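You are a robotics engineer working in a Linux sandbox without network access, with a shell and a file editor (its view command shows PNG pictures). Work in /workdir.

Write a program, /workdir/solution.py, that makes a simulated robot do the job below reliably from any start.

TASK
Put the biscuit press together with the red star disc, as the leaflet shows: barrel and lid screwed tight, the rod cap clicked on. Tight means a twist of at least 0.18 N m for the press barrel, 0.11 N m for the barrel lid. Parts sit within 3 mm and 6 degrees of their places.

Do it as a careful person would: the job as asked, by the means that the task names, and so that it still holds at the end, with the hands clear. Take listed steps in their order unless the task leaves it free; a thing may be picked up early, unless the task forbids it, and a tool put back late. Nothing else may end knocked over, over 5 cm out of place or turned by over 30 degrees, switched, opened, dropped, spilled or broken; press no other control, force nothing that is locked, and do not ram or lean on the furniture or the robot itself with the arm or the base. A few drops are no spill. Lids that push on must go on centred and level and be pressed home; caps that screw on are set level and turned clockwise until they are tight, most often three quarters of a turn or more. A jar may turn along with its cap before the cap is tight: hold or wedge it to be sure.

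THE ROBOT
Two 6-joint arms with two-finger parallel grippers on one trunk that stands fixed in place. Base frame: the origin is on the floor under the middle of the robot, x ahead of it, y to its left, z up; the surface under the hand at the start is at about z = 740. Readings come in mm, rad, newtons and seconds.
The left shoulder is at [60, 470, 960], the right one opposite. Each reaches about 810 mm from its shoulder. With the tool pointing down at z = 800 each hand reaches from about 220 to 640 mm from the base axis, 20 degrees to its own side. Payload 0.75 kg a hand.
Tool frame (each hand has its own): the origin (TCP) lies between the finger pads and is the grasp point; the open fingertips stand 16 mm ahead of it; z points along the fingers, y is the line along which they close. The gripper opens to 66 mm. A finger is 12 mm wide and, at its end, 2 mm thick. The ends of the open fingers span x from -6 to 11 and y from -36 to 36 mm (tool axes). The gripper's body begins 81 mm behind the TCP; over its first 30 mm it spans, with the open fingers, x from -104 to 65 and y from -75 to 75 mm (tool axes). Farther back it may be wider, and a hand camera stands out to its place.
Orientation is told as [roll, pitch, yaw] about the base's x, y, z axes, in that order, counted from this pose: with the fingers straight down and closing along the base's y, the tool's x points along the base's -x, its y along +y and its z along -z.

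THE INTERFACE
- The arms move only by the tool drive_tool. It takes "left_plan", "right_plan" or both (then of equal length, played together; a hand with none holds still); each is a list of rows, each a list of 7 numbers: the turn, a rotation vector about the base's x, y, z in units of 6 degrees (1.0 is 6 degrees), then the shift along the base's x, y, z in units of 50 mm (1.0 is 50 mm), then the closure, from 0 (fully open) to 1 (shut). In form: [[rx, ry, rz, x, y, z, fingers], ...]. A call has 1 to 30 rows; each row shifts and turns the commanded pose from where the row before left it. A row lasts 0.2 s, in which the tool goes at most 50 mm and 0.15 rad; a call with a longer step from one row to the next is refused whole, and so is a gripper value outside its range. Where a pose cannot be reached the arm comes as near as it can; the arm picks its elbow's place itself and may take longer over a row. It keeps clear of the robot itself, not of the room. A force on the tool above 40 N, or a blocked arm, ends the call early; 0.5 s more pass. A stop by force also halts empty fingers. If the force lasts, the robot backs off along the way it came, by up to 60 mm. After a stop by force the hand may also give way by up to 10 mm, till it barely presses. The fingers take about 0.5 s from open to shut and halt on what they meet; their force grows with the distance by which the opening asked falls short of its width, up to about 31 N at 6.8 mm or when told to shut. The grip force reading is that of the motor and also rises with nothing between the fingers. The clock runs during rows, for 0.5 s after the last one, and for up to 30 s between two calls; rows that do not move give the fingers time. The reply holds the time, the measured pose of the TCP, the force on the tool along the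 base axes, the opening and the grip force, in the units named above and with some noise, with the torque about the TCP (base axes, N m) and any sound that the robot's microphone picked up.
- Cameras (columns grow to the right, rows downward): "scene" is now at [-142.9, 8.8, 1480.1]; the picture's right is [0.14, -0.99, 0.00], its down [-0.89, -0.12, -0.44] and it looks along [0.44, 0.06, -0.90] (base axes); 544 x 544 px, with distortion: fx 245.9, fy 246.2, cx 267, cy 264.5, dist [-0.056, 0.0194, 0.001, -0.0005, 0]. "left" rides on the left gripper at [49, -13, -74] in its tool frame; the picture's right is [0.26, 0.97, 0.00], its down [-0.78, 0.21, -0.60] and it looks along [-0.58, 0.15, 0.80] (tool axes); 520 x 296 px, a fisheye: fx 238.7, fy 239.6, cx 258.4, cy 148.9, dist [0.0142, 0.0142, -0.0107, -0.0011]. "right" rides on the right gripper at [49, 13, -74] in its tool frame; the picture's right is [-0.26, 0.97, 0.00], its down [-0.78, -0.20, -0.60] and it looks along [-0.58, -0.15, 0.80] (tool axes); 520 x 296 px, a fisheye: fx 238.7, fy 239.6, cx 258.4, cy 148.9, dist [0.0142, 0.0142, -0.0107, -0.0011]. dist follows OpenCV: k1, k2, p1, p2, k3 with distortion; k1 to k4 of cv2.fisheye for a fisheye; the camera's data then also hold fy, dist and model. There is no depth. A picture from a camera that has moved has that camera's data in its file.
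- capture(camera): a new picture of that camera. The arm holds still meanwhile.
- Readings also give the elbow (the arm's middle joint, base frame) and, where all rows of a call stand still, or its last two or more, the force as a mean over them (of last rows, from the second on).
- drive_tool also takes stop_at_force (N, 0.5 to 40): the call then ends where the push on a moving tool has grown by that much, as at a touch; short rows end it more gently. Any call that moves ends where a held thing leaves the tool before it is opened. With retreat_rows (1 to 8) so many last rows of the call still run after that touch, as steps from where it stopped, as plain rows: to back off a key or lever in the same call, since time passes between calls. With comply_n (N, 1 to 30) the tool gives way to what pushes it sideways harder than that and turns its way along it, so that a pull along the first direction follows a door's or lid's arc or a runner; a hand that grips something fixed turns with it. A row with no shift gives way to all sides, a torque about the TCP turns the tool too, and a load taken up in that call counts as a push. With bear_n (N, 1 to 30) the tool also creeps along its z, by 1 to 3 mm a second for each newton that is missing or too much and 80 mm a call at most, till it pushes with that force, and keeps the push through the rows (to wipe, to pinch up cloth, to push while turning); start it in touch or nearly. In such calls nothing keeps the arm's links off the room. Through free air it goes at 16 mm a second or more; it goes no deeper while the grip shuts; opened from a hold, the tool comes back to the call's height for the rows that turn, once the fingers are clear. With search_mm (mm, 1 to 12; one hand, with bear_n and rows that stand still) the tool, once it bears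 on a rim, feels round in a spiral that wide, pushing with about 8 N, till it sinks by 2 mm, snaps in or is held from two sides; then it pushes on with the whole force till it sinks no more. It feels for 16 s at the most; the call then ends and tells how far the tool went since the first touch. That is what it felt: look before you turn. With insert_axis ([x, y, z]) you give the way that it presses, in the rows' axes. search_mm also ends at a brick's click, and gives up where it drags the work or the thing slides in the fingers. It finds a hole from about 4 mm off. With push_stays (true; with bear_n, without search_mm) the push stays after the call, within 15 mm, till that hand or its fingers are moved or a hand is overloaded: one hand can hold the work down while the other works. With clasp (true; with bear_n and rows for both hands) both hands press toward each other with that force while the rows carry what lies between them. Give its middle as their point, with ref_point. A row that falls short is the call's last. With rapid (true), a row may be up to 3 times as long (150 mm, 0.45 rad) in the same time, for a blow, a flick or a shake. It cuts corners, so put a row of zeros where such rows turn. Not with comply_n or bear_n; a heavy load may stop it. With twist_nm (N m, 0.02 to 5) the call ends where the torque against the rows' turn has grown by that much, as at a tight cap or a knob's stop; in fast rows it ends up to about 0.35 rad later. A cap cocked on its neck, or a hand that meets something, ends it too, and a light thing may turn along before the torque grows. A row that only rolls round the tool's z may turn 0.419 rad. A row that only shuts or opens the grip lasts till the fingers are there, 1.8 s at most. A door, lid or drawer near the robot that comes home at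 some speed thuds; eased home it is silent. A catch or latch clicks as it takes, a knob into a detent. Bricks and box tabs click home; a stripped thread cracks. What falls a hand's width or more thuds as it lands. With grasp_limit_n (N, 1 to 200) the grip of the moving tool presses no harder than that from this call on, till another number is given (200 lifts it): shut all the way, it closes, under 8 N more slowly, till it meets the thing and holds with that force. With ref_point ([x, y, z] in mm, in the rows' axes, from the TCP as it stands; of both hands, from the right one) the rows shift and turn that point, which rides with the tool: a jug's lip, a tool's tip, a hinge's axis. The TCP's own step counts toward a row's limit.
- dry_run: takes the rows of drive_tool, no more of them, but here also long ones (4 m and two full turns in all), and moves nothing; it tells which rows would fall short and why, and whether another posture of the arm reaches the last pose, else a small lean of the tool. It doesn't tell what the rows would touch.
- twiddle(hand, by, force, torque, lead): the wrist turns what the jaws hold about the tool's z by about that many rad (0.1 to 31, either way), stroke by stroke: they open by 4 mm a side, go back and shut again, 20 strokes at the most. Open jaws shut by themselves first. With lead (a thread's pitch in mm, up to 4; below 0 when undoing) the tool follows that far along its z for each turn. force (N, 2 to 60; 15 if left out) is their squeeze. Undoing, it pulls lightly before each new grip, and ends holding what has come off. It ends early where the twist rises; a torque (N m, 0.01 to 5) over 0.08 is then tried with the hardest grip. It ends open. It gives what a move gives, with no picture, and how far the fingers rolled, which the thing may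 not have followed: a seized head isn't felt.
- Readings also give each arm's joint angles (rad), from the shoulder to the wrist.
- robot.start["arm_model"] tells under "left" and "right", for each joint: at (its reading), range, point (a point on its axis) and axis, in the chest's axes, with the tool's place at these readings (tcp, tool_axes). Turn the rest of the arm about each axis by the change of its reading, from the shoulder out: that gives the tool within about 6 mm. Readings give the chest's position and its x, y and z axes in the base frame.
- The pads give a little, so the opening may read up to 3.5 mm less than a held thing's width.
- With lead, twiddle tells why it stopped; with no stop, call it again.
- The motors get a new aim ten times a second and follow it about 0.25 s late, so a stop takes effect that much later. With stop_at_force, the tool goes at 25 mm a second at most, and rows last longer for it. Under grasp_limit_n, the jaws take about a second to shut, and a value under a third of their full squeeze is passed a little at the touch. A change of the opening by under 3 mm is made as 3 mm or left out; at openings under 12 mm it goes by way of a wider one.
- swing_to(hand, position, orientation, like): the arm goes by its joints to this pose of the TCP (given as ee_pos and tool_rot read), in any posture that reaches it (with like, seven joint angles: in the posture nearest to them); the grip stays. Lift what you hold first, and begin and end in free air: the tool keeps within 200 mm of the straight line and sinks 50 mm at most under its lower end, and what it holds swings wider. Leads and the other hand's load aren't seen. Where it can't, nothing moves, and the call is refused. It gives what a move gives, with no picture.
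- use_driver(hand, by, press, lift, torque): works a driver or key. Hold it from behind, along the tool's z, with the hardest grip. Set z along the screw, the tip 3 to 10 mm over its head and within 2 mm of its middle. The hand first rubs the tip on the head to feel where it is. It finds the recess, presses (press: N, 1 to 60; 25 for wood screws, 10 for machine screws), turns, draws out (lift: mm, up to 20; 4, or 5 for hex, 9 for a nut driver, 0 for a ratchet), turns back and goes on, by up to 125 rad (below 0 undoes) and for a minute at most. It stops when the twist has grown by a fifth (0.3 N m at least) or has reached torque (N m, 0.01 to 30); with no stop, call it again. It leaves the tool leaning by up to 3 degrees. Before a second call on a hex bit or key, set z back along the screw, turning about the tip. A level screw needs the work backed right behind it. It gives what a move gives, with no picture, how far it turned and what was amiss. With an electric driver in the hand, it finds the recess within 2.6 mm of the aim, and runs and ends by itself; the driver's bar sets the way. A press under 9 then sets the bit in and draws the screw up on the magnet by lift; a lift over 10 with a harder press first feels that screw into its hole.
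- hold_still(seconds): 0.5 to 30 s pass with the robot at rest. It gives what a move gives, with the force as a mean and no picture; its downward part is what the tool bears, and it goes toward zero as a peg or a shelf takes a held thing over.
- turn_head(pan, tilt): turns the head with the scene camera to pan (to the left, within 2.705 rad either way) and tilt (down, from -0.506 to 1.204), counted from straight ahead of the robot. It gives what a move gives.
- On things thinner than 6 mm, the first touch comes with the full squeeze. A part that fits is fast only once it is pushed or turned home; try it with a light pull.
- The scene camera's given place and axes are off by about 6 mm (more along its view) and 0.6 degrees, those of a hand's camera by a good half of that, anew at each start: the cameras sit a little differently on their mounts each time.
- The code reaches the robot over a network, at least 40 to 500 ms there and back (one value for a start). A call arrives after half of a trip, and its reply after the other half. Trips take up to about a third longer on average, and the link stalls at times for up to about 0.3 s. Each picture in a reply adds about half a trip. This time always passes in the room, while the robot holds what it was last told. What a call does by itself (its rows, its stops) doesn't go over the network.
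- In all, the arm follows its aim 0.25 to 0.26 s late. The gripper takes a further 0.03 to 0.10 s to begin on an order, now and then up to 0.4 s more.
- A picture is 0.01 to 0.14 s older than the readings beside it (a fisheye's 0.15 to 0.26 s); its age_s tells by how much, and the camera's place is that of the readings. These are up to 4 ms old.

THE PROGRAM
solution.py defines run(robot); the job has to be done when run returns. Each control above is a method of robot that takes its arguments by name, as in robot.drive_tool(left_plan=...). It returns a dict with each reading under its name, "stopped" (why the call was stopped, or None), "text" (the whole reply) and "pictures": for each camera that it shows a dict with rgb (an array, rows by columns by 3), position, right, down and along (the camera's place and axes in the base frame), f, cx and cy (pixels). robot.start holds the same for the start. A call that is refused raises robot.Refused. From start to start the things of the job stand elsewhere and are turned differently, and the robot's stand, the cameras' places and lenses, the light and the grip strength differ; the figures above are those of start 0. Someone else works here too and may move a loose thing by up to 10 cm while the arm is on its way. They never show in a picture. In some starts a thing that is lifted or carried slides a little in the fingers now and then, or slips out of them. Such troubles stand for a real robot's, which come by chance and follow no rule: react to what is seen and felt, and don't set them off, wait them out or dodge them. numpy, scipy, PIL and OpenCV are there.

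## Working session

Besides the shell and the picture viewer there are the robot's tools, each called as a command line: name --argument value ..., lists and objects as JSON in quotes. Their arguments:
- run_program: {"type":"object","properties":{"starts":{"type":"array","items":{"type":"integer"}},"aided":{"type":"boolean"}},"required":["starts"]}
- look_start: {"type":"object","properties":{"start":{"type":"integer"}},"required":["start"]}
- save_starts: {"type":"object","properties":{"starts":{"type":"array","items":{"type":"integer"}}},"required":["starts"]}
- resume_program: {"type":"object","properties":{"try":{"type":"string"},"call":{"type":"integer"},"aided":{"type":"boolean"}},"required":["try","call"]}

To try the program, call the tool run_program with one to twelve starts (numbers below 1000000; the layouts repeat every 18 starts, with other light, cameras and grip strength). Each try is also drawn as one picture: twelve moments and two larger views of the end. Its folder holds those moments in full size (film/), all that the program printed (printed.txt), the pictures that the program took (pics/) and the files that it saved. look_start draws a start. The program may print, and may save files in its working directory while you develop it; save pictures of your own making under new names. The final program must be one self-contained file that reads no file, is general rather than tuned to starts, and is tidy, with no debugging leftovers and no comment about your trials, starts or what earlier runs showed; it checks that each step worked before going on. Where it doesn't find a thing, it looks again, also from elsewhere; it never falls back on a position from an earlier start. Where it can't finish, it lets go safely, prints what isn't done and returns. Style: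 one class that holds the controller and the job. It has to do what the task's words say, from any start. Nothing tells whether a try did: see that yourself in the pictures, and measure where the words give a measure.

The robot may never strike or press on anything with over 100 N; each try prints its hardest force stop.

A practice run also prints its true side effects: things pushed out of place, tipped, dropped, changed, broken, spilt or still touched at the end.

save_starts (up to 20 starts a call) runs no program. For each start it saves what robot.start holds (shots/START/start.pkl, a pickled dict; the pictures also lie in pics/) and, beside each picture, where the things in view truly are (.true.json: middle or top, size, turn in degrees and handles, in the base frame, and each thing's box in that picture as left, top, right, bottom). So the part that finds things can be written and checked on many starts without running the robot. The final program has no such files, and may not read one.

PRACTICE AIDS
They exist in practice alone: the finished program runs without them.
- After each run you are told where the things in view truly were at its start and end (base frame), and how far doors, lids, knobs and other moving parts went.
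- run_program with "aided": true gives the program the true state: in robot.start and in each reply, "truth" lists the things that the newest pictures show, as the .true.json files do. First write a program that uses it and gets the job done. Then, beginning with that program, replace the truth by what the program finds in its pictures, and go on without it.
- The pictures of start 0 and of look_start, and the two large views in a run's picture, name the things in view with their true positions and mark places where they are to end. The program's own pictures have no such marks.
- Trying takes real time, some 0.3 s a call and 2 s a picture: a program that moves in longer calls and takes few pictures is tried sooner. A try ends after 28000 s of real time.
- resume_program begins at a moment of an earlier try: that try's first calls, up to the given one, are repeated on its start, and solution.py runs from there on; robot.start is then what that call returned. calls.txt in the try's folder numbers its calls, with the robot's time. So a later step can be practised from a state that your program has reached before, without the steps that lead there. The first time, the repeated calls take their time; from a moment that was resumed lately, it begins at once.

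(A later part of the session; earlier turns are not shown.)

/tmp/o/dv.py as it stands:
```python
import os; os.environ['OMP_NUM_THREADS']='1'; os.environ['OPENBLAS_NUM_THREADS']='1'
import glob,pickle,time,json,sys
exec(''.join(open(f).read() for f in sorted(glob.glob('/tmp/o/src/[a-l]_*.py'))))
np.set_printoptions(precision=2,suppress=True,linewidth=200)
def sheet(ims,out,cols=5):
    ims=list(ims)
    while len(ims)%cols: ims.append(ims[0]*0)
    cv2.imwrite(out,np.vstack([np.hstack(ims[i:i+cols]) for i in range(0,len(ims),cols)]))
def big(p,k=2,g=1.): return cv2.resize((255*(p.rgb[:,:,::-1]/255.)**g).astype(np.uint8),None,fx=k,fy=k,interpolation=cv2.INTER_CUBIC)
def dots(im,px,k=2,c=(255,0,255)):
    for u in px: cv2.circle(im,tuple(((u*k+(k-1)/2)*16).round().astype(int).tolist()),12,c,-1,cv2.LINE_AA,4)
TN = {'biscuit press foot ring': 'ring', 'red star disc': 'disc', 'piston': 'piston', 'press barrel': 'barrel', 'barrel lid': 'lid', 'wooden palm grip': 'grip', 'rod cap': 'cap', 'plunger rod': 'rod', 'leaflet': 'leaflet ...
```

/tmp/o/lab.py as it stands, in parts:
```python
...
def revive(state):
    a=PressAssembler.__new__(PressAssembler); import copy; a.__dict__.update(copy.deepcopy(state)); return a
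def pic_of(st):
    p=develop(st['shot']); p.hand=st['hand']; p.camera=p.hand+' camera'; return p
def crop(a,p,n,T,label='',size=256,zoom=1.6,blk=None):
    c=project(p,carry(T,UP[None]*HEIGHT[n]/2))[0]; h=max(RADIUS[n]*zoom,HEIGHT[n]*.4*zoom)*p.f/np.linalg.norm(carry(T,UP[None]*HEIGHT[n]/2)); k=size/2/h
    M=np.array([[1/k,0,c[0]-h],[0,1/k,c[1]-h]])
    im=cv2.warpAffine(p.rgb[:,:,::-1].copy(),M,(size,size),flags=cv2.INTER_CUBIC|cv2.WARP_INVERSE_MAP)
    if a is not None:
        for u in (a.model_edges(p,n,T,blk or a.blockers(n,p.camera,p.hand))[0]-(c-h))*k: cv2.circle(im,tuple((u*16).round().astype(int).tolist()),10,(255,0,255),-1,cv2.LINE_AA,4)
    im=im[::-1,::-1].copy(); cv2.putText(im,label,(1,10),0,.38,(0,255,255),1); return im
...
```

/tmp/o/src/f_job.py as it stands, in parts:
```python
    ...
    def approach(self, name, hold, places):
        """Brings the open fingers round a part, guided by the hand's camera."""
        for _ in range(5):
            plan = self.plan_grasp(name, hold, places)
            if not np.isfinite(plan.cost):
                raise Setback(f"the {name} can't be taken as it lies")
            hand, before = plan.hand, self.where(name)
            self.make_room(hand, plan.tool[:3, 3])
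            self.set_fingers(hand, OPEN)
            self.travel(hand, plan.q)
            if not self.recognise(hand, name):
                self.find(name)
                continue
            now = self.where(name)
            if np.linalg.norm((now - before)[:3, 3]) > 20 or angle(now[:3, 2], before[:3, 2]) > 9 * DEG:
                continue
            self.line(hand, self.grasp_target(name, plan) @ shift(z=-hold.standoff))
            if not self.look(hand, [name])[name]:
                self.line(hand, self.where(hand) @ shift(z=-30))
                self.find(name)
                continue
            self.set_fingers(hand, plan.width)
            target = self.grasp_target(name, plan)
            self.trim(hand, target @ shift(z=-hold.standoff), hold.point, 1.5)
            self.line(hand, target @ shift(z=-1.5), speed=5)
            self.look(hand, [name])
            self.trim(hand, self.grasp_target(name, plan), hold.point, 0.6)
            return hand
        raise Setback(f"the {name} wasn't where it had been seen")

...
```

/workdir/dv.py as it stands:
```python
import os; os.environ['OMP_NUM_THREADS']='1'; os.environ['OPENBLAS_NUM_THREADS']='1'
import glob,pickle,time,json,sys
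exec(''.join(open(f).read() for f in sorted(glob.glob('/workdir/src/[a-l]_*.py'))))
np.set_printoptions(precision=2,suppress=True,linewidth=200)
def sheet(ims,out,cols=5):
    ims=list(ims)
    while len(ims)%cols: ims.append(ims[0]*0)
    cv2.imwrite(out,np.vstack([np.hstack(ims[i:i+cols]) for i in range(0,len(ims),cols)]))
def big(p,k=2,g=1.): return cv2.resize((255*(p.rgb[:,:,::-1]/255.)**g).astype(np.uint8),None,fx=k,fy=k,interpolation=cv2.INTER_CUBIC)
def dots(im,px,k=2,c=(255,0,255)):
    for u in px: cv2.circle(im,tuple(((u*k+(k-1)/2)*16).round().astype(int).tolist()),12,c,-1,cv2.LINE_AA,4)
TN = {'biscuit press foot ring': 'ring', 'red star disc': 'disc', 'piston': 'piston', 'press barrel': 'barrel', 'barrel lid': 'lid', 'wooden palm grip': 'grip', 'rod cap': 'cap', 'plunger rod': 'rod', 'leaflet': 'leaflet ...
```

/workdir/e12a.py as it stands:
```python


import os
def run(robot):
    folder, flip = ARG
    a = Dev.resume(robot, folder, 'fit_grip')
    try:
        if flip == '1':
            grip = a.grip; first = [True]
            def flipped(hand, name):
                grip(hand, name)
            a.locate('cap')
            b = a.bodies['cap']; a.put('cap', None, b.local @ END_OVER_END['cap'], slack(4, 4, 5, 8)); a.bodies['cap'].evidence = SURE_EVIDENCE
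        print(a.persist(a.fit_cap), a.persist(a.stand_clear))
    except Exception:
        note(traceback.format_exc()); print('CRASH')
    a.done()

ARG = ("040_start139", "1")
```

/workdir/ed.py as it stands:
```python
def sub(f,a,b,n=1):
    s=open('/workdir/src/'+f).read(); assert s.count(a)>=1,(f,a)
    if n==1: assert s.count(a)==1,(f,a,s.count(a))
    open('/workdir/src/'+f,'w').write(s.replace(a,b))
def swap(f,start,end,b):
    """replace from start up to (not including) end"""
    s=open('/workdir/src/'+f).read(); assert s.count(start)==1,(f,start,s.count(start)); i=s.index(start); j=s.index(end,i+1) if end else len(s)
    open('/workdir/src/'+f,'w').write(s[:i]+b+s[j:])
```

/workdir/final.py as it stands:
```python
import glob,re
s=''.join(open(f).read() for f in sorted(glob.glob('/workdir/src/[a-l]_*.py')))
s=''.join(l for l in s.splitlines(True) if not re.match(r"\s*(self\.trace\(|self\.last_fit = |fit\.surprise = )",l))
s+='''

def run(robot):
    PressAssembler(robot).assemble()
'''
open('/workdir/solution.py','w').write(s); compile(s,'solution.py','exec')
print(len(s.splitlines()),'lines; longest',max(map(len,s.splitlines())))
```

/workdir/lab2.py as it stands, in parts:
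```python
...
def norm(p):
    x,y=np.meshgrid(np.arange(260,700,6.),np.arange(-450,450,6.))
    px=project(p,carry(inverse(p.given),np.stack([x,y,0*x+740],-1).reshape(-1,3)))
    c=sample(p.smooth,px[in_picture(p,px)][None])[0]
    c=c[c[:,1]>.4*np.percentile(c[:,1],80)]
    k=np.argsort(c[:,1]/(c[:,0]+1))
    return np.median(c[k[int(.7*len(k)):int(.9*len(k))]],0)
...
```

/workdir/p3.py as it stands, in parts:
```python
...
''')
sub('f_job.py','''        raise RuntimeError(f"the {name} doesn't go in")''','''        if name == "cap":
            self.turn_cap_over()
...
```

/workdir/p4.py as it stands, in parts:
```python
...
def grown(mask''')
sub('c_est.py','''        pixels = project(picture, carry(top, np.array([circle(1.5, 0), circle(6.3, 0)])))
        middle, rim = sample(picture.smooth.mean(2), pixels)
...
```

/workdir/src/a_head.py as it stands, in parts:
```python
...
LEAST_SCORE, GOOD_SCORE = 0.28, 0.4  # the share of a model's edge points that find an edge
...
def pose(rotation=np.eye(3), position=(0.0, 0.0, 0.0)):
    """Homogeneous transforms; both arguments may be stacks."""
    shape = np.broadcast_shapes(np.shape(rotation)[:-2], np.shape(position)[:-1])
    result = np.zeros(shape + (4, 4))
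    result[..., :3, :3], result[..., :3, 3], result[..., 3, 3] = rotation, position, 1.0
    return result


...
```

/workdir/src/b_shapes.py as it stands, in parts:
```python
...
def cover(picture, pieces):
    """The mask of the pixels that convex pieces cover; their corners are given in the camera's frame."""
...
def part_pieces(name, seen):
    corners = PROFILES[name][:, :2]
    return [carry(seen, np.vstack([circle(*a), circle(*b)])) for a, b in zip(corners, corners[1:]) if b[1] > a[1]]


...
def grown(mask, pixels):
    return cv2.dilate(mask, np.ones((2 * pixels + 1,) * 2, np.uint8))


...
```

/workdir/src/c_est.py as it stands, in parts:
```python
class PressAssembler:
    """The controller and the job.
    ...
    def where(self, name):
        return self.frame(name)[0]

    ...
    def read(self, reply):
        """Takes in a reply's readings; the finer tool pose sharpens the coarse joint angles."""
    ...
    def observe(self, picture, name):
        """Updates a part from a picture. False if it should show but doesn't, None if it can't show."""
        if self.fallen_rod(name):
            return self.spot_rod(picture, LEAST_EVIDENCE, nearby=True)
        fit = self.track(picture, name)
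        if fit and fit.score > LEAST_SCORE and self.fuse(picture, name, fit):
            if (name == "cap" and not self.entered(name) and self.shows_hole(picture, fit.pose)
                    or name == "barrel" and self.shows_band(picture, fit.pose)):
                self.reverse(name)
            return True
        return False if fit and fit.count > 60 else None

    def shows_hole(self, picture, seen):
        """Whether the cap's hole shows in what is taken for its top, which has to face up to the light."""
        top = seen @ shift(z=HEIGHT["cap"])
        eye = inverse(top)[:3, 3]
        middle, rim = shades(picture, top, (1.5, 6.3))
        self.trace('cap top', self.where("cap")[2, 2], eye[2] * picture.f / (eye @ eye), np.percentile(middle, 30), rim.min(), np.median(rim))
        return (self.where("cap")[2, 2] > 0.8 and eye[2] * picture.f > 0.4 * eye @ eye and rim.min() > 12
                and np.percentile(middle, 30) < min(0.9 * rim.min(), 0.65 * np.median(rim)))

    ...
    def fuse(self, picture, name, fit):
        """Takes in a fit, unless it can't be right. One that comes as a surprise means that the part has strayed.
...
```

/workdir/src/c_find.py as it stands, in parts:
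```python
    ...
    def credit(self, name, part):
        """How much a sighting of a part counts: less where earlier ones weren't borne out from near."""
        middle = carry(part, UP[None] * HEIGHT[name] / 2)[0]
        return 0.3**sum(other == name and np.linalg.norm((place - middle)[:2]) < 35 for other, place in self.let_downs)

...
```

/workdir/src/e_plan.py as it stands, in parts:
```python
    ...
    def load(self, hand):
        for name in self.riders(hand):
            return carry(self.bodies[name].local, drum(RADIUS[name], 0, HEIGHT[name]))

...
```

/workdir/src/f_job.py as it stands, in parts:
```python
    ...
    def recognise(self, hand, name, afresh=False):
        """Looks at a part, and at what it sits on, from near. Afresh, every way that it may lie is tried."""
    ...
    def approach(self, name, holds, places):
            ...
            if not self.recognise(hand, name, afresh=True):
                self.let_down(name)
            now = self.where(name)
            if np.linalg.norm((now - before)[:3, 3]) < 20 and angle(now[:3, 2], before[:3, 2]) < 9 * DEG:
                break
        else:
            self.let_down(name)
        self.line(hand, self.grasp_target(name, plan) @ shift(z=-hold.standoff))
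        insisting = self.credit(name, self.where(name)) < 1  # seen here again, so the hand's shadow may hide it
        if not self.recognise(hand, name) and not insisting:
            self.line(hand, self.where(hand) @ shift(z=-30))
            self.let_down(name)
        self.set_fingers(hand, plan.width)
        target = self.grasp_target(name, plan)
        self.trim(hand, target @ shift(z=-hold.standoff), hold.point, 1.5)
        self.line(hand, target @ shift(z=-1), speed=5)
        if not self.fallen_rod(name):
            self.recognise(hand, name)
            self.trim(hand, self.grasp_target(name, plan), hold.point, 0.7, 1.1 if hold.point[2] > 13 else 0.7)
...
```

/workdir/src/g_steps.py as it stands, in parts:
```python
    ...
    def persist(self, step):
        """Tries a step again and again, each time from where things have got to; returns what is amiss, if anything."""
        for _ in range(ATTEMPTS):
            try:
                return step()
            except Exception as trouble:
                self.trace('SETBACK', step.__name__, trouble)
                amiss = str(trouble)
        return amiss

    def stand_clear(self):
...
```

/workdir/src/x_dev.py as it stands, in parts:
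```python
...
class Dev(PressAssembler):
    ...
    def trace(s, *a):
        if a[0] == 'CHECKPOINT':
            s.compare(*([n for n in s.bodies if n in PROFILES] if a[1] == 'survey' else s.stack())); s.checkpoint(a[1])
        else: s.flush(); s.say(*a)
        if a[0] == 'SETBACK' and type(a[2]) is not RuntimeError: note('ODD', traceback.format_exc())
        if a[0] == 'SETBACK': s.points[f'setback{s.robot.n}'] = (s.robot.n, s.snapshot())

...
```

View /workdir/v/m.png

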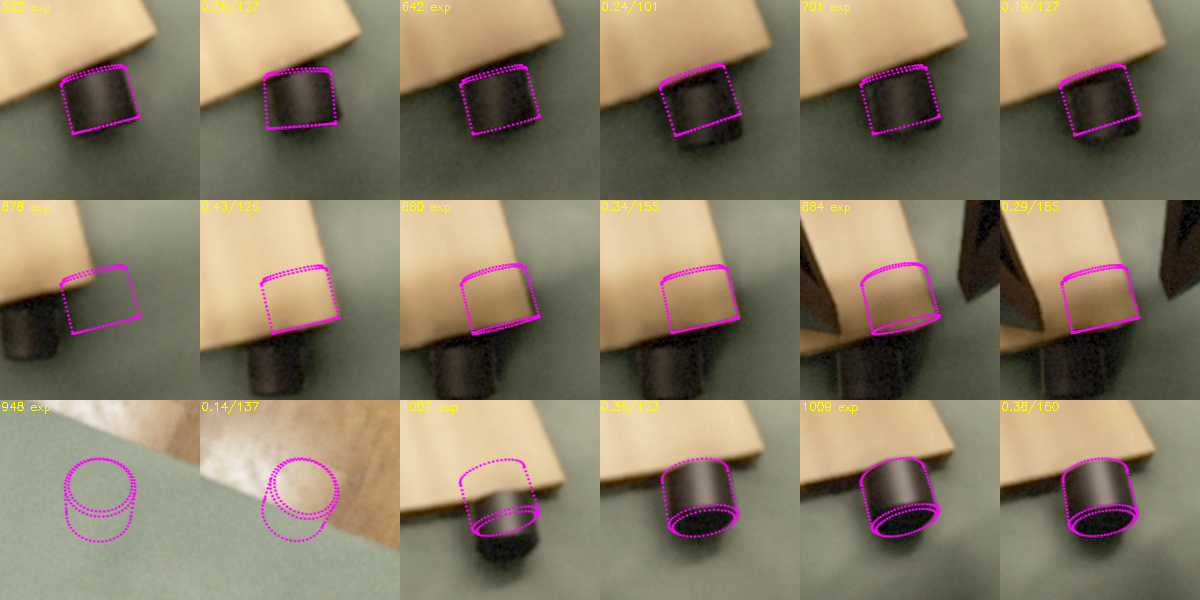

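```bash
cd /workdir && cat > t32.py <<'EOF'
exec(open('lab.py').read().split("if __name__")[0])
PressAssembler.trace=lambda s,*a: None
R=[]; ims=[]
for d in sorted(glob.glob('runs/03[12378]_start*')+glob.glob('runs/04[023]*')):
    try: L=pickle.load(open(d+'/log.pkl','rb'))
    except Exception: continue
    for st in L['states']:
        b=st['state']['bodies'].get('cap'); fs=[(r,f) for n,r,f,_ in st['fits'] if n=='cap']
        if not fs or b is None or b.parent is not None or fs[-1][1].count<60 or np.linalg.norm(fs[-1][1].pose[:3,3])>230: continue
        r,f=fs[-1]; p=pic_of(st)
        whole=cover(p,part_pieces('cap',f.pose)); around=grown(whole,9)>grown(whole,4); shade=p.smooth.mean(2)
        if not whole.any(): continue
        x=(np.median(shade[whole>0])+3)/(np.median(shade[around])+3)
        R.append((x,d[5:],st['n'],r,f.score))
        if x>.5 or f.score<.3:
            p.rgb=(255*(p.rgb/255.)**.6).astype(np.uint8)
            ims.append((x,crop(revive(st['state']),p,'cap',f.pose,f"{d[6:8]}_{d[14:]} {st['n']} x{x:.2f} s{f.score:.2f}",size=160,zoom=2.6)))
print(len(R),np.percentile([r[0] for r in R],[5,25,50,75,90,95]), len(ims))
ims.sort(key=lambda t:t[0]); ims=ims[::1+len(ims)//49]
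sheet([i for _,i in ims],'v/m.png',8)
EOF
python3 t32.py
```

```text
142 [0.17 0.27 0.34 0.43 0.52 0.61] 34
```

View /workdir/v/m.png

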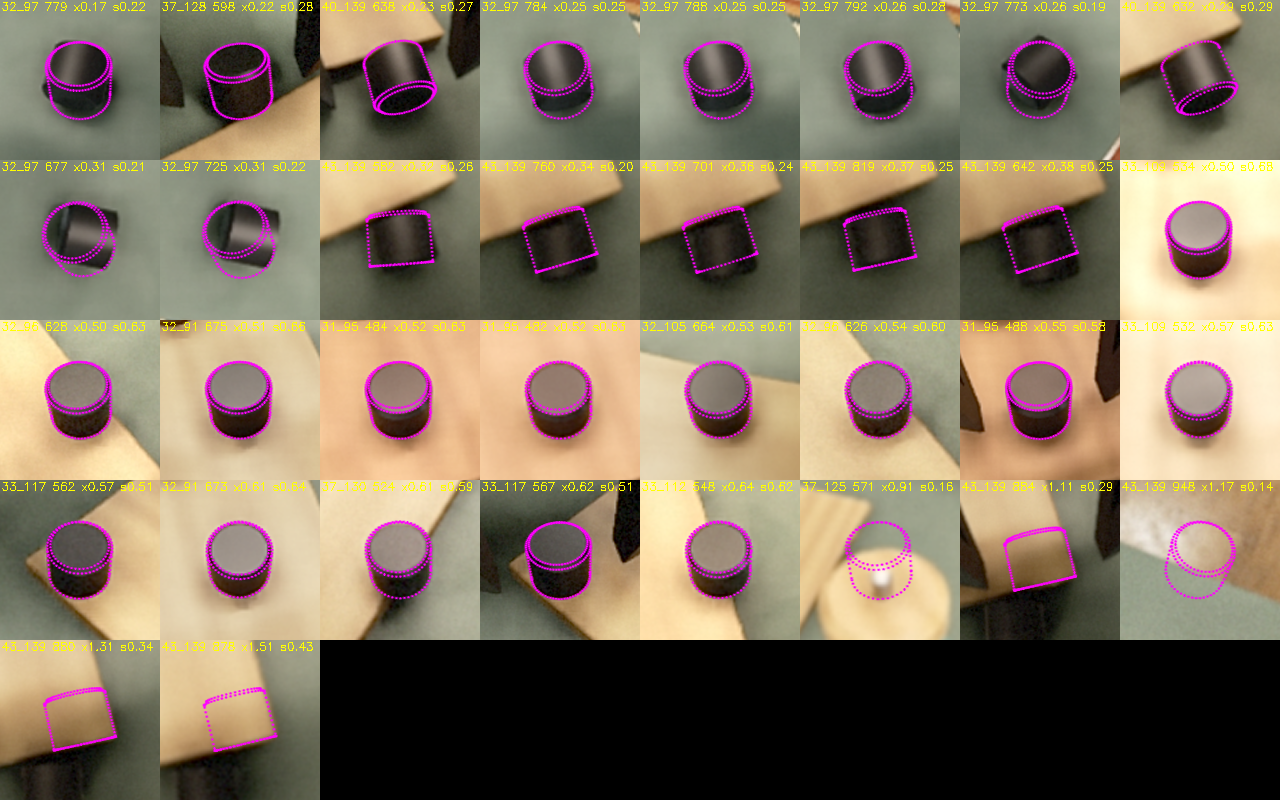

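```bash
cd /workdir && python3 - <<'EOF'
exec(open('/workdir/ed.py').read())
sub('f_job.py','''        insisting = self.credit(name, self.where(name)) < 1  # seen here again, so the hand's shadow may hide it
        if not self.recognise(hand, name) and not insisting:
''','''        if not self.recognise(hand, name):
''')
sub('c_est.py','''        if fit and fit.score > LEAST_SCORE and self.fuse(picture, name, fit):
            if (name''','''        if fit and fit.score > self.least_score(picture, name, fit.pose) and self.fuse(picture, name, fit):
            if (name''')
sub('c_est.py','''    def shows_hole(self, picture, seen):''','''    def least_score(self, picture, name, seen):
        """The score that a fit needs. The loose cap must show as a dark patch; lying, its edges fade in the shade."""
        if name == "cap" and self.bodies[name].parent is None:
            whole, shade = cover(picture, part_pieces(name, seen)), picture.smooth.mean(2) + 3
            lightness = np.percentile(shade[whole > 0], 25) / np.median(shade[grown(whole, 9) > grown(whole, 4)])
            self.trace('lightness', lightness)
            if lightness > 0.85:
                return np.inf
            if lightness < 0.4 and abs(self.where(name)[2, 2]) < 0.5:
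                return 0.65 * LEAST_SCORE
        return LEAST_SCORE

    def shows_hole(self, picture, seen):''')
EOF
sed -i 's/x=(np.median(shade\[whole>0\])+3)/x=(np.percentile(shade[whole>0],25)+3)/' t32.py; cat >> t32.py <<'EOF'
print([(round(float(r[0]),2),r[1][1:],r[2]) for r in sorted(R)[-10:]]); print([(round(float(r[0]),2),round(r[4],2)) for r in R if r[1].startswith('043') and r[4]<.28])
EOF
python3 t32.py; ./mk.sh e12a.py
```

```text
142 [0.07 0.09 0.13 0.18 0.23 0.28] 20
[(0.26, '43_start139', 760), (0.27, '43_start139', 701), (0.28, '43_start139', 819), (0.28, '43_start139', 1032), (0.29, '43_start139', 642), (0.64, '37_start125', 571), (0.95, '43_start139', 884), (1.04, '43_start139', 948), (1.1, '43_start139', 880), (1.3, '43_start139', 878)]
[(0.22, np.float64(0.26)), (0.29, np.float64(0.25)), (0.27, np.float64(0.24)), (0.26, np.float64(0.2)), (0.28, np.float64(0.25)), (1.04, np.float64(0.14))]
```

resume_program --try "040_start139" --call 571 --aided true

```text
start 139: the program ran to its end; ended at 1734 s after 158 calls; force stops 0; side effects: none; picture: runs/044_start139/film.png
truly, at the start (base frame, mm): biscuit press foot ring middle [397.0, -24.0, 760.0], turned 106.0 degrees; red star disc middle [340.0, 240.0, 760.0], turned -90.0 degrees; piston middle [519.0, 297.0, 765.0], turned -81.0 degrees; plunger rod middle [455.0, -255.0, 827.0], turned -90.0 degrees; wooden palm grip middle [390.0, -280.0, 760.0], turned -83.0 degrees; press barrel middle [426.0, 346.0, 772.0], turned 45.0 degrees; barrel lid middle [460.0, -189.0, 758.0], turned 66.0 degrees; rod cap middle [277.0, -278.0, 750.0], turned 80.0 degrees; parts board middle [400.0, -200.0, 759.0], turned -90.0 degrees; yellow round disc middle [340.0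, 175.0, 760.0], turned -90.0 degrees; leaflet middle [661.0, -11.0, 873.0], turned -86.0 degrees; parts board middle [400.0, 240.0, 748.0], turned -90.0 degrees; blue flower disc middle [340.0, 305.0, 760.0], turned -90.0 degrees
truly, at the end (base frame, mm): biscuit press foot ring middle [305.0, 27.0, 760.0], turned -25.0 degrees; plunger rod middle [305.0, 28.0, 861.0], turned 89.0 degrees; wooden palm grip middle [305.0, 28.0, 919.0], turned -4.0 degrees; press barrel middle [305.0, 27.0, 818.0], turned 97.0 degrees; barrel lid middle [305.0, 27.0, 866.0], turned -157.0 degrees; rod cap middle [305.0, 28.0, 939.0], turned 105.0 degrees; blue flower disc middle [340.0, 305.0, 760.0], turned -90.0 degrees; yellow round disc middle [340.0, 175.0, 760.0], turned -90.0 degrees; parts board middle [400.0, 240.0, 748.0], turned -90.0 degrees; parts board middle [400.0, -200.0, 759.0], turned -90.0 degrees
None None
```

```bash
cd /workdir; d=$(ls -d runs/*_start139 | tail -1); grep -E 'SETBACK|RESTAGE|STOPPED|ODD|CRASH|FIND|plan cap|sank|lowered|snap_on|confirm|SOUND|lightness| cap[!?]? 0' $d/log.txt | cut -c1-130 | head -50
```

```text
#571 t1317 FIND cap
#574 t1325 detected cap 0.33 [ 266.4 -284.6  757.4] tilt 89
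#575 t1335 r cap 0.42/60 d0.0,0.0 s0 | leaflet 0.82/66 d0.0,0.0 s0
#580 t1352 plan cap right cost 4.2 lean 75 h 8 w 40 [ 0.9  0.1  2.4 -0.5  0.6  1.3]
#582 t1360 detected cap 0.35 [ 274.6 -279.8  744.2] tilt 12
#582 t1360 plan cap right cost 1.4 lean -12 h 10 w 40 [ 0.7  0.2  2.3 -0.   0.7  0.5]
#583 t1369 r cap 0.39/142 d0.0,0.0 s0
#584 t1369 lightness 0.16517723
#585 t1375 r cap 0.30/133 d4.1,7.6 s6
#586 t1375 lightness 0.14222103
#589 t1381 r cap 0.30/176 d1.6,5.1 s5
#590 t1381 lightness 0.12530467
#596 t1391 r cap 0.30/203 d2.1,4.0 s4
#596 t1391 SETBACK fit_cap the cap isn't between the fingers
#596 t1391 FIND cap
#604 t1415 detected cap 0.36 [ 286.  -290.9  760.4] tilt 101
#607 t1432 r cap 0.47/61 d0.0,0.0 s0 | leaflet 0.61/41 d0.0,0.0 s0
#658 t1580 plan cap right cost 5.9 lean 88 h 8 w 40 [ 0.9  0.1  2.4 -0.4  0.6  1.6]
#660 t1588 lightness 0.104937226
#660 t1588 plan cap right cost 5.3 lean 88 h 8 w 40 [ 0.8  0.2  2.3 -0.2  0.7  1.1]
#661 t1595 r cap 0.41/124 d14.1,15.3 s15
#662 t1595 lightness 0.16494519
#663 t1601 r cap 0.39/127 d4.2,7.8 s13
#664 t1601 lightness 0.14331602
#666 t1605 r cap 0.37/158 d1.8,2.0 s1
#667 t1605 lightness 0.15041581
#669 t1609 r cap 0.34/186 d0.4,0.3 s0
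#670 t1609 r cap 0.48/130 d1.5,1.9 s3
#684 t1651 r closed press 0.39/192 d1.7,0.3 s2 | plunger 0.39/181 d0.5,0.4 s1 | cap! 0.21/138 d1.4,2.3 s0
#692 t1664 sank cap 200 [ -0.2  -0.7 195.3] [-0.3, -1.3, 2.5] [('cap', [305.0, 27.0, 943.0], 1, 107.0), ('ring', [305.0, 27.0, 760
#693 t1666 lowered cap 191 0 [  0.4  -0.3 194.6] [-1.6, -2.3, 5.4] [('cap', [305.0, 27.0, 942.0], 1, 107.0), ('ring', [305.0, 27.0
#694 t1668 snap_on 10 3.71 [-1.4, -2.9, 11.7] [('cap', [306.0, 28.0, 942.0], 0, 106.0), ('ring', [305.0, 27.0, 760.0], 0, -26.0)]
#695 t1669 snap_on 15 3.39 [0.1, -0.8, 17.7] [('cap', [306.0, 28.0, 941.0], 1, 104.0), ('ring', [305.0, 27.0, 760.0], 0, -25.0)]
#696 t1671 snap_on 20 3.18 [0.0, -3.2, 22.9] [('cap', [306.0, 27.0, 941.0], 1, 104.0), ('ring', [305.0, 27.0, 760.0], 0, -25.0)]
#700 t1676 l closed press 0.51/119 d0.9,0.1 s2 | cap 0.54/141 d0.0,0.0 s0
#701 t1676 l closed press 0.54/120 d0.6,0.1 s1 | cap 0.55/141 d1.8,0.6 s0 | plunger 0.45/266 d0.6,0.5 s13
#702 t1676 r closed press 0.51/494 d0.7,0.2 s1 | cap 0.33/130 d2.2,1.9 s1 | plunger 0.41/198 d0.4,0.2 s0
#702 t1676 confirm cap 192 [  0.1  -0.2 192.6] 0.34
#702 t1676 plan cap left cost 0.8 lean 0 h 23 w 40 [-1.1  0.5  0.9  0.   1.7 -2.4]
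#709 t1700 l closed press 0.49/237 d1.7,0.1 s0 | cap 0.37/103 d1.5,1.3 s1
#712 t1704 l closed press 0.51/267 d1.3,0.3 s0 | cap 0.37/126 d0.8,0.1 s1
#720 t1716 l closed press 0.51/286 d1.2,0.2 s1 | cap 0.36/138 d1.5,0.3 s1
#720 t1716 snap_on 12 6.3 [1.4, -1.8, 10.9] [('cap', [305.0, 28.0, 940.0], 4, 105.0), ('ring', [305.0, 27.0, 760.0], 0, -25.0)]
  #721 SOUND heard: snap
#721 t1718 snap_on 18 5.52 [1.1, -1.4, 24.9] [('cap', [306.0, 28.0, 939.0], 2, 105.0), ('ring', [305.0, 27.0, 760.0], 0, -25.0)]
#725 t1724 l closed press 0.49/229 d1.0,0.3 s0 | cap 0.36/101 d0.0,0.0 s0
#727 t1724 l closed press 0.48/229 d0.5,0.3 s0 | cap 0.36/101 d0.1,1.0 s0 | plunger 0.37/233 d0.8,0.2 s2
#727 t1724 confirm cap 192 [ -0.   -0.1 191.3] 0.18
```

```bash
cd /workdir && python3 - <<'EOF'
exec(open('/workdir/ed.py').read())
sub('g_steps.py','''                amiss = str(trouble)
''','''                amiss = str(trouble)
                print(f"Setback: {amiss}.")
''')
EOF
mkdir -p old/src_045 && cp src/*.py old/src_045/; python3 final.py; cp solution.py old/final_045.py; grep -n "trace\|last_fit\|\.true(\|open(\|pickle" solution.py
```

```text
2097 lines; longest 120
```

run_program --starts '[146,147,148,149,150,151,152,153,154,155,156,157]'

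```text
start 146: the program ran to its end; ended at 1227 s after 566 calls; force stops 0; side effects: none; picture: runs/045_start146/film.png
truly, at the start (base frame, mm): biscuit press foot ring middle [497.0, -42.0, 760.0], turned 72.0 degrees; red star disc middle [424.0, 192.0, 760.0], turned -88.0 degrees; piston middle [603.0, 272.0, 764.0], turned 69.0 degrees; plunger rod middle [562.0, -321.0, 827.0], turned -92.0 degrees; wooden palm grip middle [468.0, -296.0, 760.0], turned 175.0 degrees; press barrel middle [495.0, 269.0, 773.0], turned 71.0 degrees; barrel lid middle [586.0, -172.0, 758.0], turned -45.0 degrees; rod cap middle [481.0, -147.0, 752.0], turned -177.0 degrees; yellow round disc middle [427.0, 127.0, 760.0], turned -88.0 degrees; parts board middle [509.0, -264.0, 759.0], turned -92.0 degrees; blue flower disc middle [422.0, 257.0, 760.0], turned -88.0 degrees; parts board middle [484.0, 194.0, 748.0], turned -88.0 degrees
truly, at the end (base frame, mm): biscuit press foot ring middle [350.0, 26.0, 760.0], turned -50.0 degrees; plunger rod middle [349.0, 27.0, 861.0], turned -65.0 degrees; wooden palm grip middle [350.0, 27.0, 919.0], turned 111.0 degrees; press barrel middle [350.0, 26.0, 818.0], turned 127.0 degrees; barrel lid middle [350.0, 26.0, 866.0], turned 74.0 degrees; rod cap middle [350.0, 27.0, 939.0], turned 142.0 degrees; blue flower disc middle [422.0, 257.0, 760.0], turned -88.0 degrees; yellow round disc middle [427.0, 127.0, 760.0], turned -88.0 degrees; parts board middle [509.0, -264.0, 759.0], turned -92.0 degrees; parts board middle [484.0, 194.0, 748.0], turned -88.0 degrees

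start 147: the program ran to its end; ended at 1137 s after 544 calls; force stops 0; side effects: none; picture: runs/045_start147/film.png
truly, at the start (base frame, mm): biscuit press foot ring middle [360.0, -16.0, 760.0], turned -42.0 degrees; red star disc middle [290.0, 249.0, 760.0], turned -87.0 degrees; piston middle [397.0, 174.0, 767.0], turned 94.0 degrees; plunger rod middle [413.0, -267.0, 827.0], turned -87.0 degrees; wooden palm grip middle [467.0, -305.0, 760.0], turned -109.0 degrees; press barrel middle [484.0, 379.0, 765.0], turned -79.0 degrees; barrel lid middle [459.0, -153.0, 758.0], turned 4.0 degrees; rod cap middle [381.0, -150.0, 756.0], turned 159.0 degrees; yellow round disc middle [293.0, 184.0, 760.0], turned -87.0 degrees; parts board middle [355.0, -214.0, 759.0], turned -87.0 degrees; parts board middle [349.0, 253.0, 748.0], turned -87.0 degrees; leaflet middle [610.0, 20.0, 873.0], turned -90.0 degrees; blue flower disc middle [286.0, 314.0, 760.0], turned -87.0 degrees
truly, at the end (base frame, mm): biscuit press foot ring middle [288.0, -15.0, 760.0], turned -135.0 degrees; plunger rod middle [288.0, -15.0, 861.0], turned 2.0 degrees; wooden palm grip middle [288.0, -14.0, 919.0], turned 161.0 degrees; press barrel middle [288.0, -15.0, 818.0], turned 58.0 degrees; barrel lid middle [288.0, -15.0, 866.0], turned 118.0 degrees; rod cap middle [288.0, -15.0, 939.0], turned 128.0 degrees; blue flower disc middle [286.0, 314.0, 760.0], turned -87.0 degrees; parts board middle [349.0, 253.0, 748.0], turned -87.0 degrees; yellow round disc middle [293.0, 184.0, 760.0], turned -87.0 degrees; parts board middle [355.0, -214.0, 759.0], turned -87.0 degrees

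start 148: the program ran to its end; ended at 1324 s after 566 calls; force stops 0; side effects: none; picture: runs/045_start148/film.png
truly, at the start (base frame, mm): biscuit press foot ring middle [422.0, 60.0, 760.0], turned -114.0 degrees; red star disc middle [390.0, 240.0, 760.0], turned -90.0 degrees; piston middle [559.0, 355.0, 764.0], turned 72.0 degrees; plunger rod middle [505.0, -255.0, 827.0], turned -90.0 degrees; wooden palm grip middle [356.0, -315.0, 757.0], turned -124.0 degrees; press barrel middle [534.0, 263.0, 773.0], turned -17.0 degrees; barrel lid middle [520.0, -60.0, 750.0], turned 45.0 degrees; rod cap middle [417.0, -304.0, 756.0], turned 32.0 degrees; yellow round disc middle [390.0, 175.0, 760.0], turned -90.0 degrees; blue flower disc middle [390.0, 305.0, 760.0], turned -90.0 degrees; parts board middle [450.0, 240.0, 748.0], turned -90.0 degrees; parts board middle [450.0, -200.0, 759.0], turned -90.0 degrees
truly, at the end (base frame, mm): biscuit press foot ring middle [289.0, -19.0, 760.0], turned 72.0 degrees; plunger rod middle [289.0, -18.0, 861.0], turned -177.0 degrees; wooden palm grip middle [289.0, -18.0, 919.0], turned -127.0 degrees; press barrel middle [289.0, -19.0, 818.0], turned 121.0 degrees; barrel lid middle [289.0, -19.0, 866.0], turned 175.0 degrees; rod cap middle [289.0, -18.0, 939.0], turned 3.0 degrees; blue flower disc middle [390.0, 305.0, 760.0], turned -90.0 degrees; yellow round disc middle [390.0, 175.0, 760.0], turned -90.0 degrees; parts board middle [450.0, 240.0, 748.0], turned -90.0 degrees; parts board middle [450.0, -200.0, 759.0], turned -90.0 degrees

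start 149: the program ran to its end; ended at 1705 s after 678 calls; force stops 1, the hardest at 42 N; side effects: none; picture: runs/045_start149/film.png
truly, at the start (base frame, mm): biscuit press foot ring middle [434.0, 28.0, 760.0], turned -135.0 degrees; red star disc middle [390.0, 240.0, 760.0], turned -90.0 degrees; piston middle [495.0, 195.0, 767.0], turned -90.0 degrees; plunger rod middle [505.0, -255.0, 827.0], turned -90.0 degrees; wooden palm grip middle [442.0, -240.0, 760.0], turned 10.0 degrees; press barrel middle [523.0, 311.0, 773.0], turned 73.0 degrees; barrel lid middle [534.0, -126.0, 758.0], turned 95.0 degrees; rod cap middle [370.0, -242.0, 756.0], turned -122.0 degrees; yellow round disc middle [390.0, 175.0, 760.0], turned -90.0 degrees; blue flower disc middle [390.0, 305.0, 760.0], turned -90.0 degrees; parts board middle [450.0, 240.0, 748.0], turned -90.0 degrees; parts board middle [450.0, -200.0, 759.0], turned -90.0 degrees; leaflet middle [699.0, -27.0, 873.0], turned -90.0 degrees
truly, at the end (base frame, mm): biscuit press foot ring middle [304.0, 24.0, 760.0], turned 71.0 degrees; plunger rod middle [304.0, 24.0, 861.0], turned -169.0 degrees; wooden palm grip middle [304.0, 24.0, 919.0], turned 40.0 degrees; press barrel middle [304.0, 24.0, 818.0], turned 91.0 degrees; barrel lid middle [304.0, 24.0, 866.0], turned -72.0 degrees; rod cap middle [304.0, 24.0, 939.0], turned -32.0 degrees; blue flower disc middle [390.0, 305.0, 760.0], turned -90.0 degrees; yellow round disc middle [390.0, 175.0, 760.0], turned -90.0 degrees; parts board middle [450.0, 240.0, 748.0], turned -90.0 degrees; parts board middle [450.0, -200.0, 759.0], turned -90.0 degrees
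Setback: the left arm was stopped on its way.
Setback: the disc isn't between the fingers.
Setback: the rod doesn't sit right.

start 150: the program ran to its end; ended at 1318 s after 664 calls; force stops 0; side effects: none; picture: runs/045_start150/film.png
truly, at the start (base frame, mm): biscuit press foot ring middle [370.0, -43.0, 760.0], turned -34.0 degrees; red star disc middle [340.0, 190.0, 760.0], turned -90.0 degrees; piston middle [439.0, 254.0, 767.0], turned -166.0 degrees; plunger rod middle [469.0, -306.0, 827.0], turned -86.0 degrees; wooden palm grip middle [318.0, -304.0, 760.0], turned 102.0 degrees; press barrel middle [584.0, 149.0, 765.0], turned -168.0 degrees; barrel lid middle [490.0, 24.0, 750.0], turned -124.0 degrees; rod cap middle [411.0, -351.0, 756.0], turned 148.0 degrees; parts board middle [410.0, -255.0, 759.0], turned -86.0 degrees; yellow round disc middle [340.0, 125.0, 760.0], turned -90.0 degrees; blue flower disc middle [340.0, 255.0, 760.0], turned -90.0 degrees; parts board middle [400.0, 190.0, 748.0], turned -90.0 degrees; leaflet middle [654.0, -123.0, 873.0], turned -90.0 degrees
truly, at the end (base frame, mm): biscuit press foot ring middle [298.0, -22.0, 760.0], turned -47.0 degrees; plunger rod middle [298.0, -21.0, 861.0], turned 39.0 degrees; wooden palm grip middle [298.0, -22.0, 919.0], turned 6.0 degrees; press barrel middle [298.0, -22.0, 818.0], turned -26.0 degrees; barrel lid middle [298.0, -22.0, 866.0], turned -1.0 degrees; rod cap middle [298.0, -22.0, 939.0], turned -158.0 degrees; blue flower disc middle [340.0, 255.0, 760.0], turned -90.0 degrees; parts board middle [410.0, -255.0, 759.0], turned -86.0 degrees; parts board middle [400.0, 190.0, 748.0], turned -90.0 degrees; yellow round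 disc middle [340.0, 125.0, 760.0], turned -90.0 degrees
Setback: the barrel doesn't go in.

start 151: the program ran to its end; ended at 1204 s after 541 calls; force stops 0; side effects: none; picture: runs/045_start151/film.png
truly, at the start (base frame, mm): biscuit press foot ring middle [365.0, 43.0, 760.0], turned -15.0 degrees; red star disc middle [290.0, 240.0, 760.0], turned -90.0 degrees; piston middle [355.0, 195.0, 767.0], turned -123.0 degrees; plunger rod middle [405.0, -255.0, 827.0], turned -90.0 degrees; wooden palm grip middle [408.0, -315.0, 757.0], turned 128.0 degrees; press barrel middle [496.0, 234.0, 765.0], turned 0.0 degrees; barrel lid middle [452.0, -94.0, 755.0], turned -99.0 degrees; rod cap middle [350.0, -298.0, 756.0], turned -13.0 degrees; parts board middle [350.0, -200.0, 759.0], turned -90.0 degrees; yellow round disc middle [290.0, 175.0, 760.0], turned -90.0 degrees; parts board middle [350.0, 240.0, 748.0], turned -90.0 degrees; blue flower disc middle [290.0, 305.0, 760.0], turned -90.0 degrees; leaflet middle [610.0, 20.0, 873.0], turned -90.0 degrees
truly, at the end (base frame, mm): biscuit press foot ring middle [298.0, -21.0, 760.0], turned 152.0 degrees; plunger rod middle [298.0, -21.0, 861.0], turned 4.0 degrees; wooden palm grip middle [298.0, -21.0, 919.0], turned 112.0 degrees; press barrel middle [298.0, -21.0, 818.0], turned 56.0 degrees; barrel lid middle [298.0, -21.0, 866.0], turned 23.0 degrees; rod cap middle [298.0, -21.0, 939.0], turned 77.0 degrees; blue flower disc middle [290.0, 305.0, 760.0], turned -90.0 degrees; parts board middle [350.0, 240.0, 748.0], turned -90.0 degrees; yellow round disc middle [290.0, 175.0, 760.0], turned -90.0 degrees; parts board middle [350.0, -200.0, 759.0], turned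 -90.0 degrees

start 152: the program ran to its end; ended at 1389 s after 625 calls; force stops 0; side effects: none; picture: runs/045_start152/film.png
truly, at the start (base frame, mm): biscuit press foot ring middle [345.0, 47.0, 760.0], turned -9.0 degrees; red star disc middle [299.0, 244.0, 760.0], turned -87.0 degrees; piston middle [394.0, 224.0, 767.0], turned 64.0 degrees; plunger rod middle [418.0, -262.0, 827.0], turned -91.0 degrees; wooden palm grip middle [431.0, -311.0, 760.0], turned 84.0 degrees; press barrel middle [444.0, 345.0, 773.0], turned -136.0 degrees; barrel lid middle [453.0, 23.0, 750.0], turned -157.0 degrees; rod cap middle [379.0, -82.0, 750.0], turned 15.0 degrees; yellow round disc middle [303.0, 180.0, 760.0], turned -87.0 degrees; parts board middle [359.0, 248.0, 748.0], turned -87.0 degrees; blue flower disc middle [296.0, 309.0, 760.0], turned -87.0 degrees; parts board middle [363.0, -206.0, 759.0], turned -91.0 degrees; leaflet middle [611.0, 8.0, 873.0], turned -91.0 degrees
truly, at the end (base frame, mm): biscuit press foot ring middle [290.0, -17.0, 760.0], turned 172.0 degrees; plunger rod middle [290.0, -17.0, 861.0], turned 117.0 degrees; wooden palm grip middle [290.0, -17.0, 919.0], turned -108.0 degrees; press barrel middle [290.0, -17.0, 818.0], turned 78.0 degrees; barrel lid middle [290.0, -17.0, 866.0], turned -73.0 degrees; rod cap middle [290.0, -17.0, 939.0], turned 159.0 degrees; blue flower disc middle [296.0, 309.0, 760.0], turned -87.0 degrees; parts board middle [359.0, 248.0, 748.0], turned -87.0 degrees; yellow round disc middle [303.0, 180.0, 760.0], turned -87.0 degrees; parts board middle [363.0, -206.0, 759.0], turned -91.0 degrees
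Setback: the grip isn't as it was seen.
Setback: the cap isn't between the fingers.

start 153: the program ran to its end; ended at 1421 s after 559 calls; force stops 0; side effects: none; picture: runs/045_start153/film.png
truly, at the start (base frame, mm): biscuit press foot ring middle [335.0, 8.0, 760.0], turned 156.0 degrees; red star disc middle [290.0, 190.0, 760.0], turned -90.0 degrees; piston middle [471.0, 156.0, 764.0], turned 150.0 degrees; plunger rod middle [415.0, -306.0, 827.0], turned -91.0 degrees; wooden palm grip middle [340.0, -179.0, 760.0], turned -145.0 degrees; press barrel middle [368.0, 221.0, 773.0], turned -174.0 degrees; barrel lid middle [444.0, -184.0, 758.0], turned -156.0 degrees; rod cap middle [266.0, -342.0, 756.0], turned -1.0 degrees; yellow round disc middle [290.0, 125.0, 760.0], turned -90.0 degrees; parts board middle [350.0, 190.0, 748.0], turned -90.0 degrees; blue flower disc middle [290.0, 255.0, 760.0], turned -90.0 degrees; leaflet middle [602.0, 71.0, 873.0], turned -90.0 degrees; parts board middle [361.0, -250.0, 759.0], turned -91.0 degrees
truly, at the end (base frame, mm): biscuit press foot ring middle [337.0, 23.0, 760.0], turned 30.0 degrees; plunger rod middle [336.0, 23.0, 861.0], turned 48.0 degrees; wooden palm grip middle [337.0, 23.0, 919.0], turned 141.0 degrees; press barrel middle [337.0, 23.0, 818.0], turned 90.0 degrees; barrel lid middle [337.0, 23.0, 866.0], turned -157.0 degrees; rod cap middle [336.0, 23.0, 939.0], turned -90.0 degrees; blue flower disc middle [290.0, 255.0, 760.0], turned -90.0 degrees; parts board middle [361.0, -250.0, 759.0], turned -91.0 degrees; parts board middle [350.0, 190.0, 748.0], turned -90.0 degrees; yellow round disc middle [290.0, 125.0, 760.0], turned -90.0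 degrees

start 154: the program ran to its end; ended at 1562 s after 607 calls; force stops 0; side effects: none; picture: runs/045_start154/film.png
truly, at the start (base frame, mm): biscuit press foot ring middle [514.0, 40.0, 760.0], turned -178.0 degrees; red star disc middle [398.0, 251.0, 760.0], turned -85.0 degrees; piston middle [576.0, 298.0, 764.0], turned 121.0 degrees; plunger rod middle [505.0, -255.0, 827.0], turned -90.0 degrees; wooden palm grip middle [570.0, -230.0, 757.0], turned 92.0 degrees; press barrel middle [557.0, 177.0, 774.0], turned 157.0 degrees; barrel lid middle [552.0, -132.0, 758.0], turned 100.0 degrees; rod cap middle [480.0, -194.0, 756.0], turned -164.0 degrees; yellow round disc middle [404.0, 187.0, 760.0], turned -85.0 degrees; parts board middle [450.0, -200.0, 759.0], turned -90.0 degrees; blue flower disc middle [393.0, 316.0, 760.0], turned -85.0 degrees; parts board middle [458.0, 256.0, 748.0], turned -85.0 degrees; leaflet middle [710.0, 20.0, 873.0], turned -90.0 degrees
truly, at the end (base frame, mm): biscuit press foot ring middle [309.0, 24.0, 760.0], turned 98.0 degrees; plunger rod middle [309.0, 24.0, 861.0], turned 161.0 degrees; wooden palm grip middle [308.0, 24.0, 919.0], turned 156.0 degrees; press barrel middle [309.0, 24.0, 818.0], turned 125.0 degrees; barrel lid middle [309.0, 24.0, 866.0], turned -122.0 degrees; rod cap middle [309.0, 24.0, 939.0], turned -105.0 degrees; blue flower disc middle [393.0, 316.0, 760.0], turned -85.0 degrees; yellow round disc middle [404.0, 187.0, 760.0], turned -85.0 degrees; parts board middle [458.0, 256.0, 748.0], turned -85.0 degrees; parts board middle [450.0, -200.0, 759.0], turned -90.0 degrees
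Setback: the ring isn't as it was seen.
Setback: the ring isn't between the fingers.

start 155: the program ran to its end; ended at 1452 s after 598 calls; force stops 0; side effects: none; picture: runs/045_start155/film.png
truly, at the start (base frame, mm): biscuit press foot ring middle [380.0, 38.0, 760.0], turned 47.0 degrees; red star disc middle [290.0, 240.0, 760.0], turned -90.0 degrees; piston middle [395.0, 195.0, 767.0], turned -90.0 degrees; plunger rod middle [409.0, -259.0, 827.0], turned -94.0 degrees; wooden palm grip middle [309.0, -265.0, 760.0], turned -49.0 degrees; press barrel middle [432.0, 327.0, 774.0], turned -175.0 degrees; barrel lid middle [423.0, -115.0, 758.0], turned 69.0 degrees; rod cap middle [265.0, -203.0, 756.0], turned 44.0 degrees; parts board middle [357.0, -200.0, 759.0], turned -94.0 degrees; yellow round disc middle [290.0, 175.0, 760.0], turned -90.0 degrees; leaflet middle [606.0, -51.0, 873.0], turned -86.0 degrees; parts board middle [350.0, 240.0, 748.0], turned -90.0 degrees; blue flower disc middle [290.0, 305.0, 760.0], turned -90.0 degrees
truly, at the end (base frame, mm): biscuit press foot ring middle [297.0, -19.0, 760.0], turned -88.0 degrees; wooden palm grip middle [297.0, -18.0, 919.0], turned -128.0 degrees; press barrel middle [297.0, -19.0, 818.0], turned 97.0 degrees; barrel lid middle [297.0, -19.0, 866.0], turned -70.0 degrees; rod cap middle [297.0, -18.0, 939.0], turned -76.0 degrees; blue flower disc middle [290.0, 305.0, 760.0], turned -90.0 degrees; parts board middle [350.0, 240.0, 748.0], turned -90.0 degrees; yellow round disc middle [290.0, 175.0, 760.0], turned -90.0 degrees; parts board middle [357.0, -200.0, 759.0], turned -94.0 degrees
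Setback: the ring isn't as it was seen.

start 156: the program ran to its end; ended at 1286 s after 611 calls; force stops 0; side effects: none; picture: runs/045_start156/film.png
truly, at the start (base frame, mm): biscuit press foot ring middle [319.0, 87.0, 760.0], turned 72.0 degrees; red star disc middle [300.0, 293.0, 760.0], turned -87.0 degrees; piston middle [462.0, 384.0, 767.0], turned 87.0 degrees; plunger rod middle [400.0, -210.0, 827.0], turned -89.0 degrees; wooden palm grip middle [359.0, -243.0, 760.0], turned 179.0 degrees; press barrel middle [387.0, 281.0, 773.0], turned 4.0 degrees; barrel lid middle [434.0, -80.0, 758.0], turned -62.0 degrees; rod cap middle [321.0, -154.0, 756.0], turned -174.0 degrees; yellow round disc middle [303.0, 228.0, 760.0], turned -87.0 degrees; parts board middle [359.0, 296.0, 748.0], turned -87.0 degrees; blue flower disc middle [296.0, 358.0, 760.0], turned -87.0 degrees; leaflet middle [592.0, 44.0, 873.0], turned -90.0 degrees; parts board middle [344.0, -156.0, 759.0], turned -89.0 degrees
truly, at the end (base frame, mm): biscuit press foot ring middle [289.0, 58.0, 760.0], turned 174.0 degrees; plunger rod middle [289.0, 58.0, 861.0], turned 124.0 degrees; wooden palm grip middle [289.0, 58.0, 919.0], turned -10.0 degrees; press barrel middle [289.0, 58.0, 818.0], turned 18.0 degrees; barrel lid middle [289.0, 58.0, 866.0], turned 80.0 degrees; rod cap middle [289.0, 58.0, 939.0], turned -113.0 degrees; blue flower disc middle [296.0, 358.0, 760.0], turned -87.0 degrees; yellow round disc middle [303.0, 228.0, 760.0], turned -87.0 degrees; parts board middle [359.0, 296.0, 748.0], turned -87.0 degrees; parts board middle [344.0, -156.0, 759.0], turned -89.0 degrees
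Setback: the rod doesn't sit right.

start 157: the program ran to its end; ended at 1885 s after 719 calls; force stops 0; side effects: none; picture: runs/045_start157/film.png
truly, at the start (base frame, mm): biscuit press foot ring middle [397.0, -25.0, 760.0], turned 106.0 degrees; red star disc middle [340.0, 240.0, 760.0], turned -90.0 degrees; piston middle [519.0, 297.0, 765.0], turned -81.0 degrees; plunger rod middle [455.0, -255.0, 827.0], turned -90.0 degrees; wooden palm grip middle [390.0, -280.0, 760.0], turned -83.0 degrees; press barrel middle [426.0, 346.0, 772.0], turned 45.0 degrees; barrel lid middle [460.0, -189.0, 758.0], turned 66.0 degrees; rod cap middle [277.0, -278.0, 750.0], turned 80.0 degrees; yellow round disc middle [340.0, 175.0, 760.0], turned -90.0 degrees; parts board middle [400.0, 240.0, 748.0], turned -90.0 degrees; blue flower disc middle [340.0, 305.0, 760.0], turned -90.0 degrees; parts board middle [400.0, -200.0, 759.0], turned -90.0 degrees; leaflet middle [661.0, -11.0, 873.0], turned -86.0 degrees
truly, at the end (base frame, mm): biscuit press foot ring middle [306.0, 31.0, 760.0], turned 93.0 degrees; plunger rod middle [306.0, 31.0, 861.0], turned 7.0 degrees; wooden palm grip middle [306.0, 31.0, 919.0], turned -85.0 degrees; press barrel middle [306.0, 31.0, 818.0], turned 79.0 degrees; barrel lid middle [306.0, 31.0, 866.0], turned 84.0 degrees; rod cap middle [306.0, 31.0, 939.0], turned 88.0 degrees; blue flower disc middle [340.0, 305.0, 760.0], turned -90.0 degrees; yellow round disc middle [340.0, 175.0, 760.0], turned -90.0 degrees; parts board middle [400.0, 240.0, 748.0], turned -90.0 degrees; parts board middle [400.0, -200.0, 759.0], turned -90.0 degrees
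Setback: the racked rod isn't as it was seen.
```

```bash
cd /workdir; cmp solution.py old/final_045.py && echo same; ls runs/045_start149/film | tr '\n' ' '; python3 - <<'EOF'
import cv2,numpy as np,glob,os,json
ends={146:(350,26),147:(288,-15),148:(289,-19),149:(304,24),150:(298,-22),151:(298,-21),152:(290,-17),153:(337,23),154:(309,24),155:(297,-19),156:(289,58),157:(306,31)}
ims=[]
for s,(x,y) in ends.items():
    im=cv2.imread(f'runs/045_start{s}/film.png')
    im=cv2.resize(im[440:560,1060:1200],None,fx=2.3,fy=2.3,interpolation=cv2.INTER_CUBIC); cv2.putText(im,str(s),(4,18),0,.6,(0,255,255),2); ims.append(im)
cv2.imwrite('v/m.png',np.vstack([np.hstack(ims[i:i+4]) for i in range(0,12,4)]))
EOF
grep -v -E "^[0-9]+ [0-9.]+ s (capture|drive_tool|swing_to)$" runs/045_start149/calls.txt | head
```

```text
same
00_0s.png 01_67s.png 02_104s.png 03_180s.png 04_264s.png 05_410s.png 06_574s.png 07_835s.png 08_996s.png 09_1229s.png 10_1438s.png 11_1705s.png 
```

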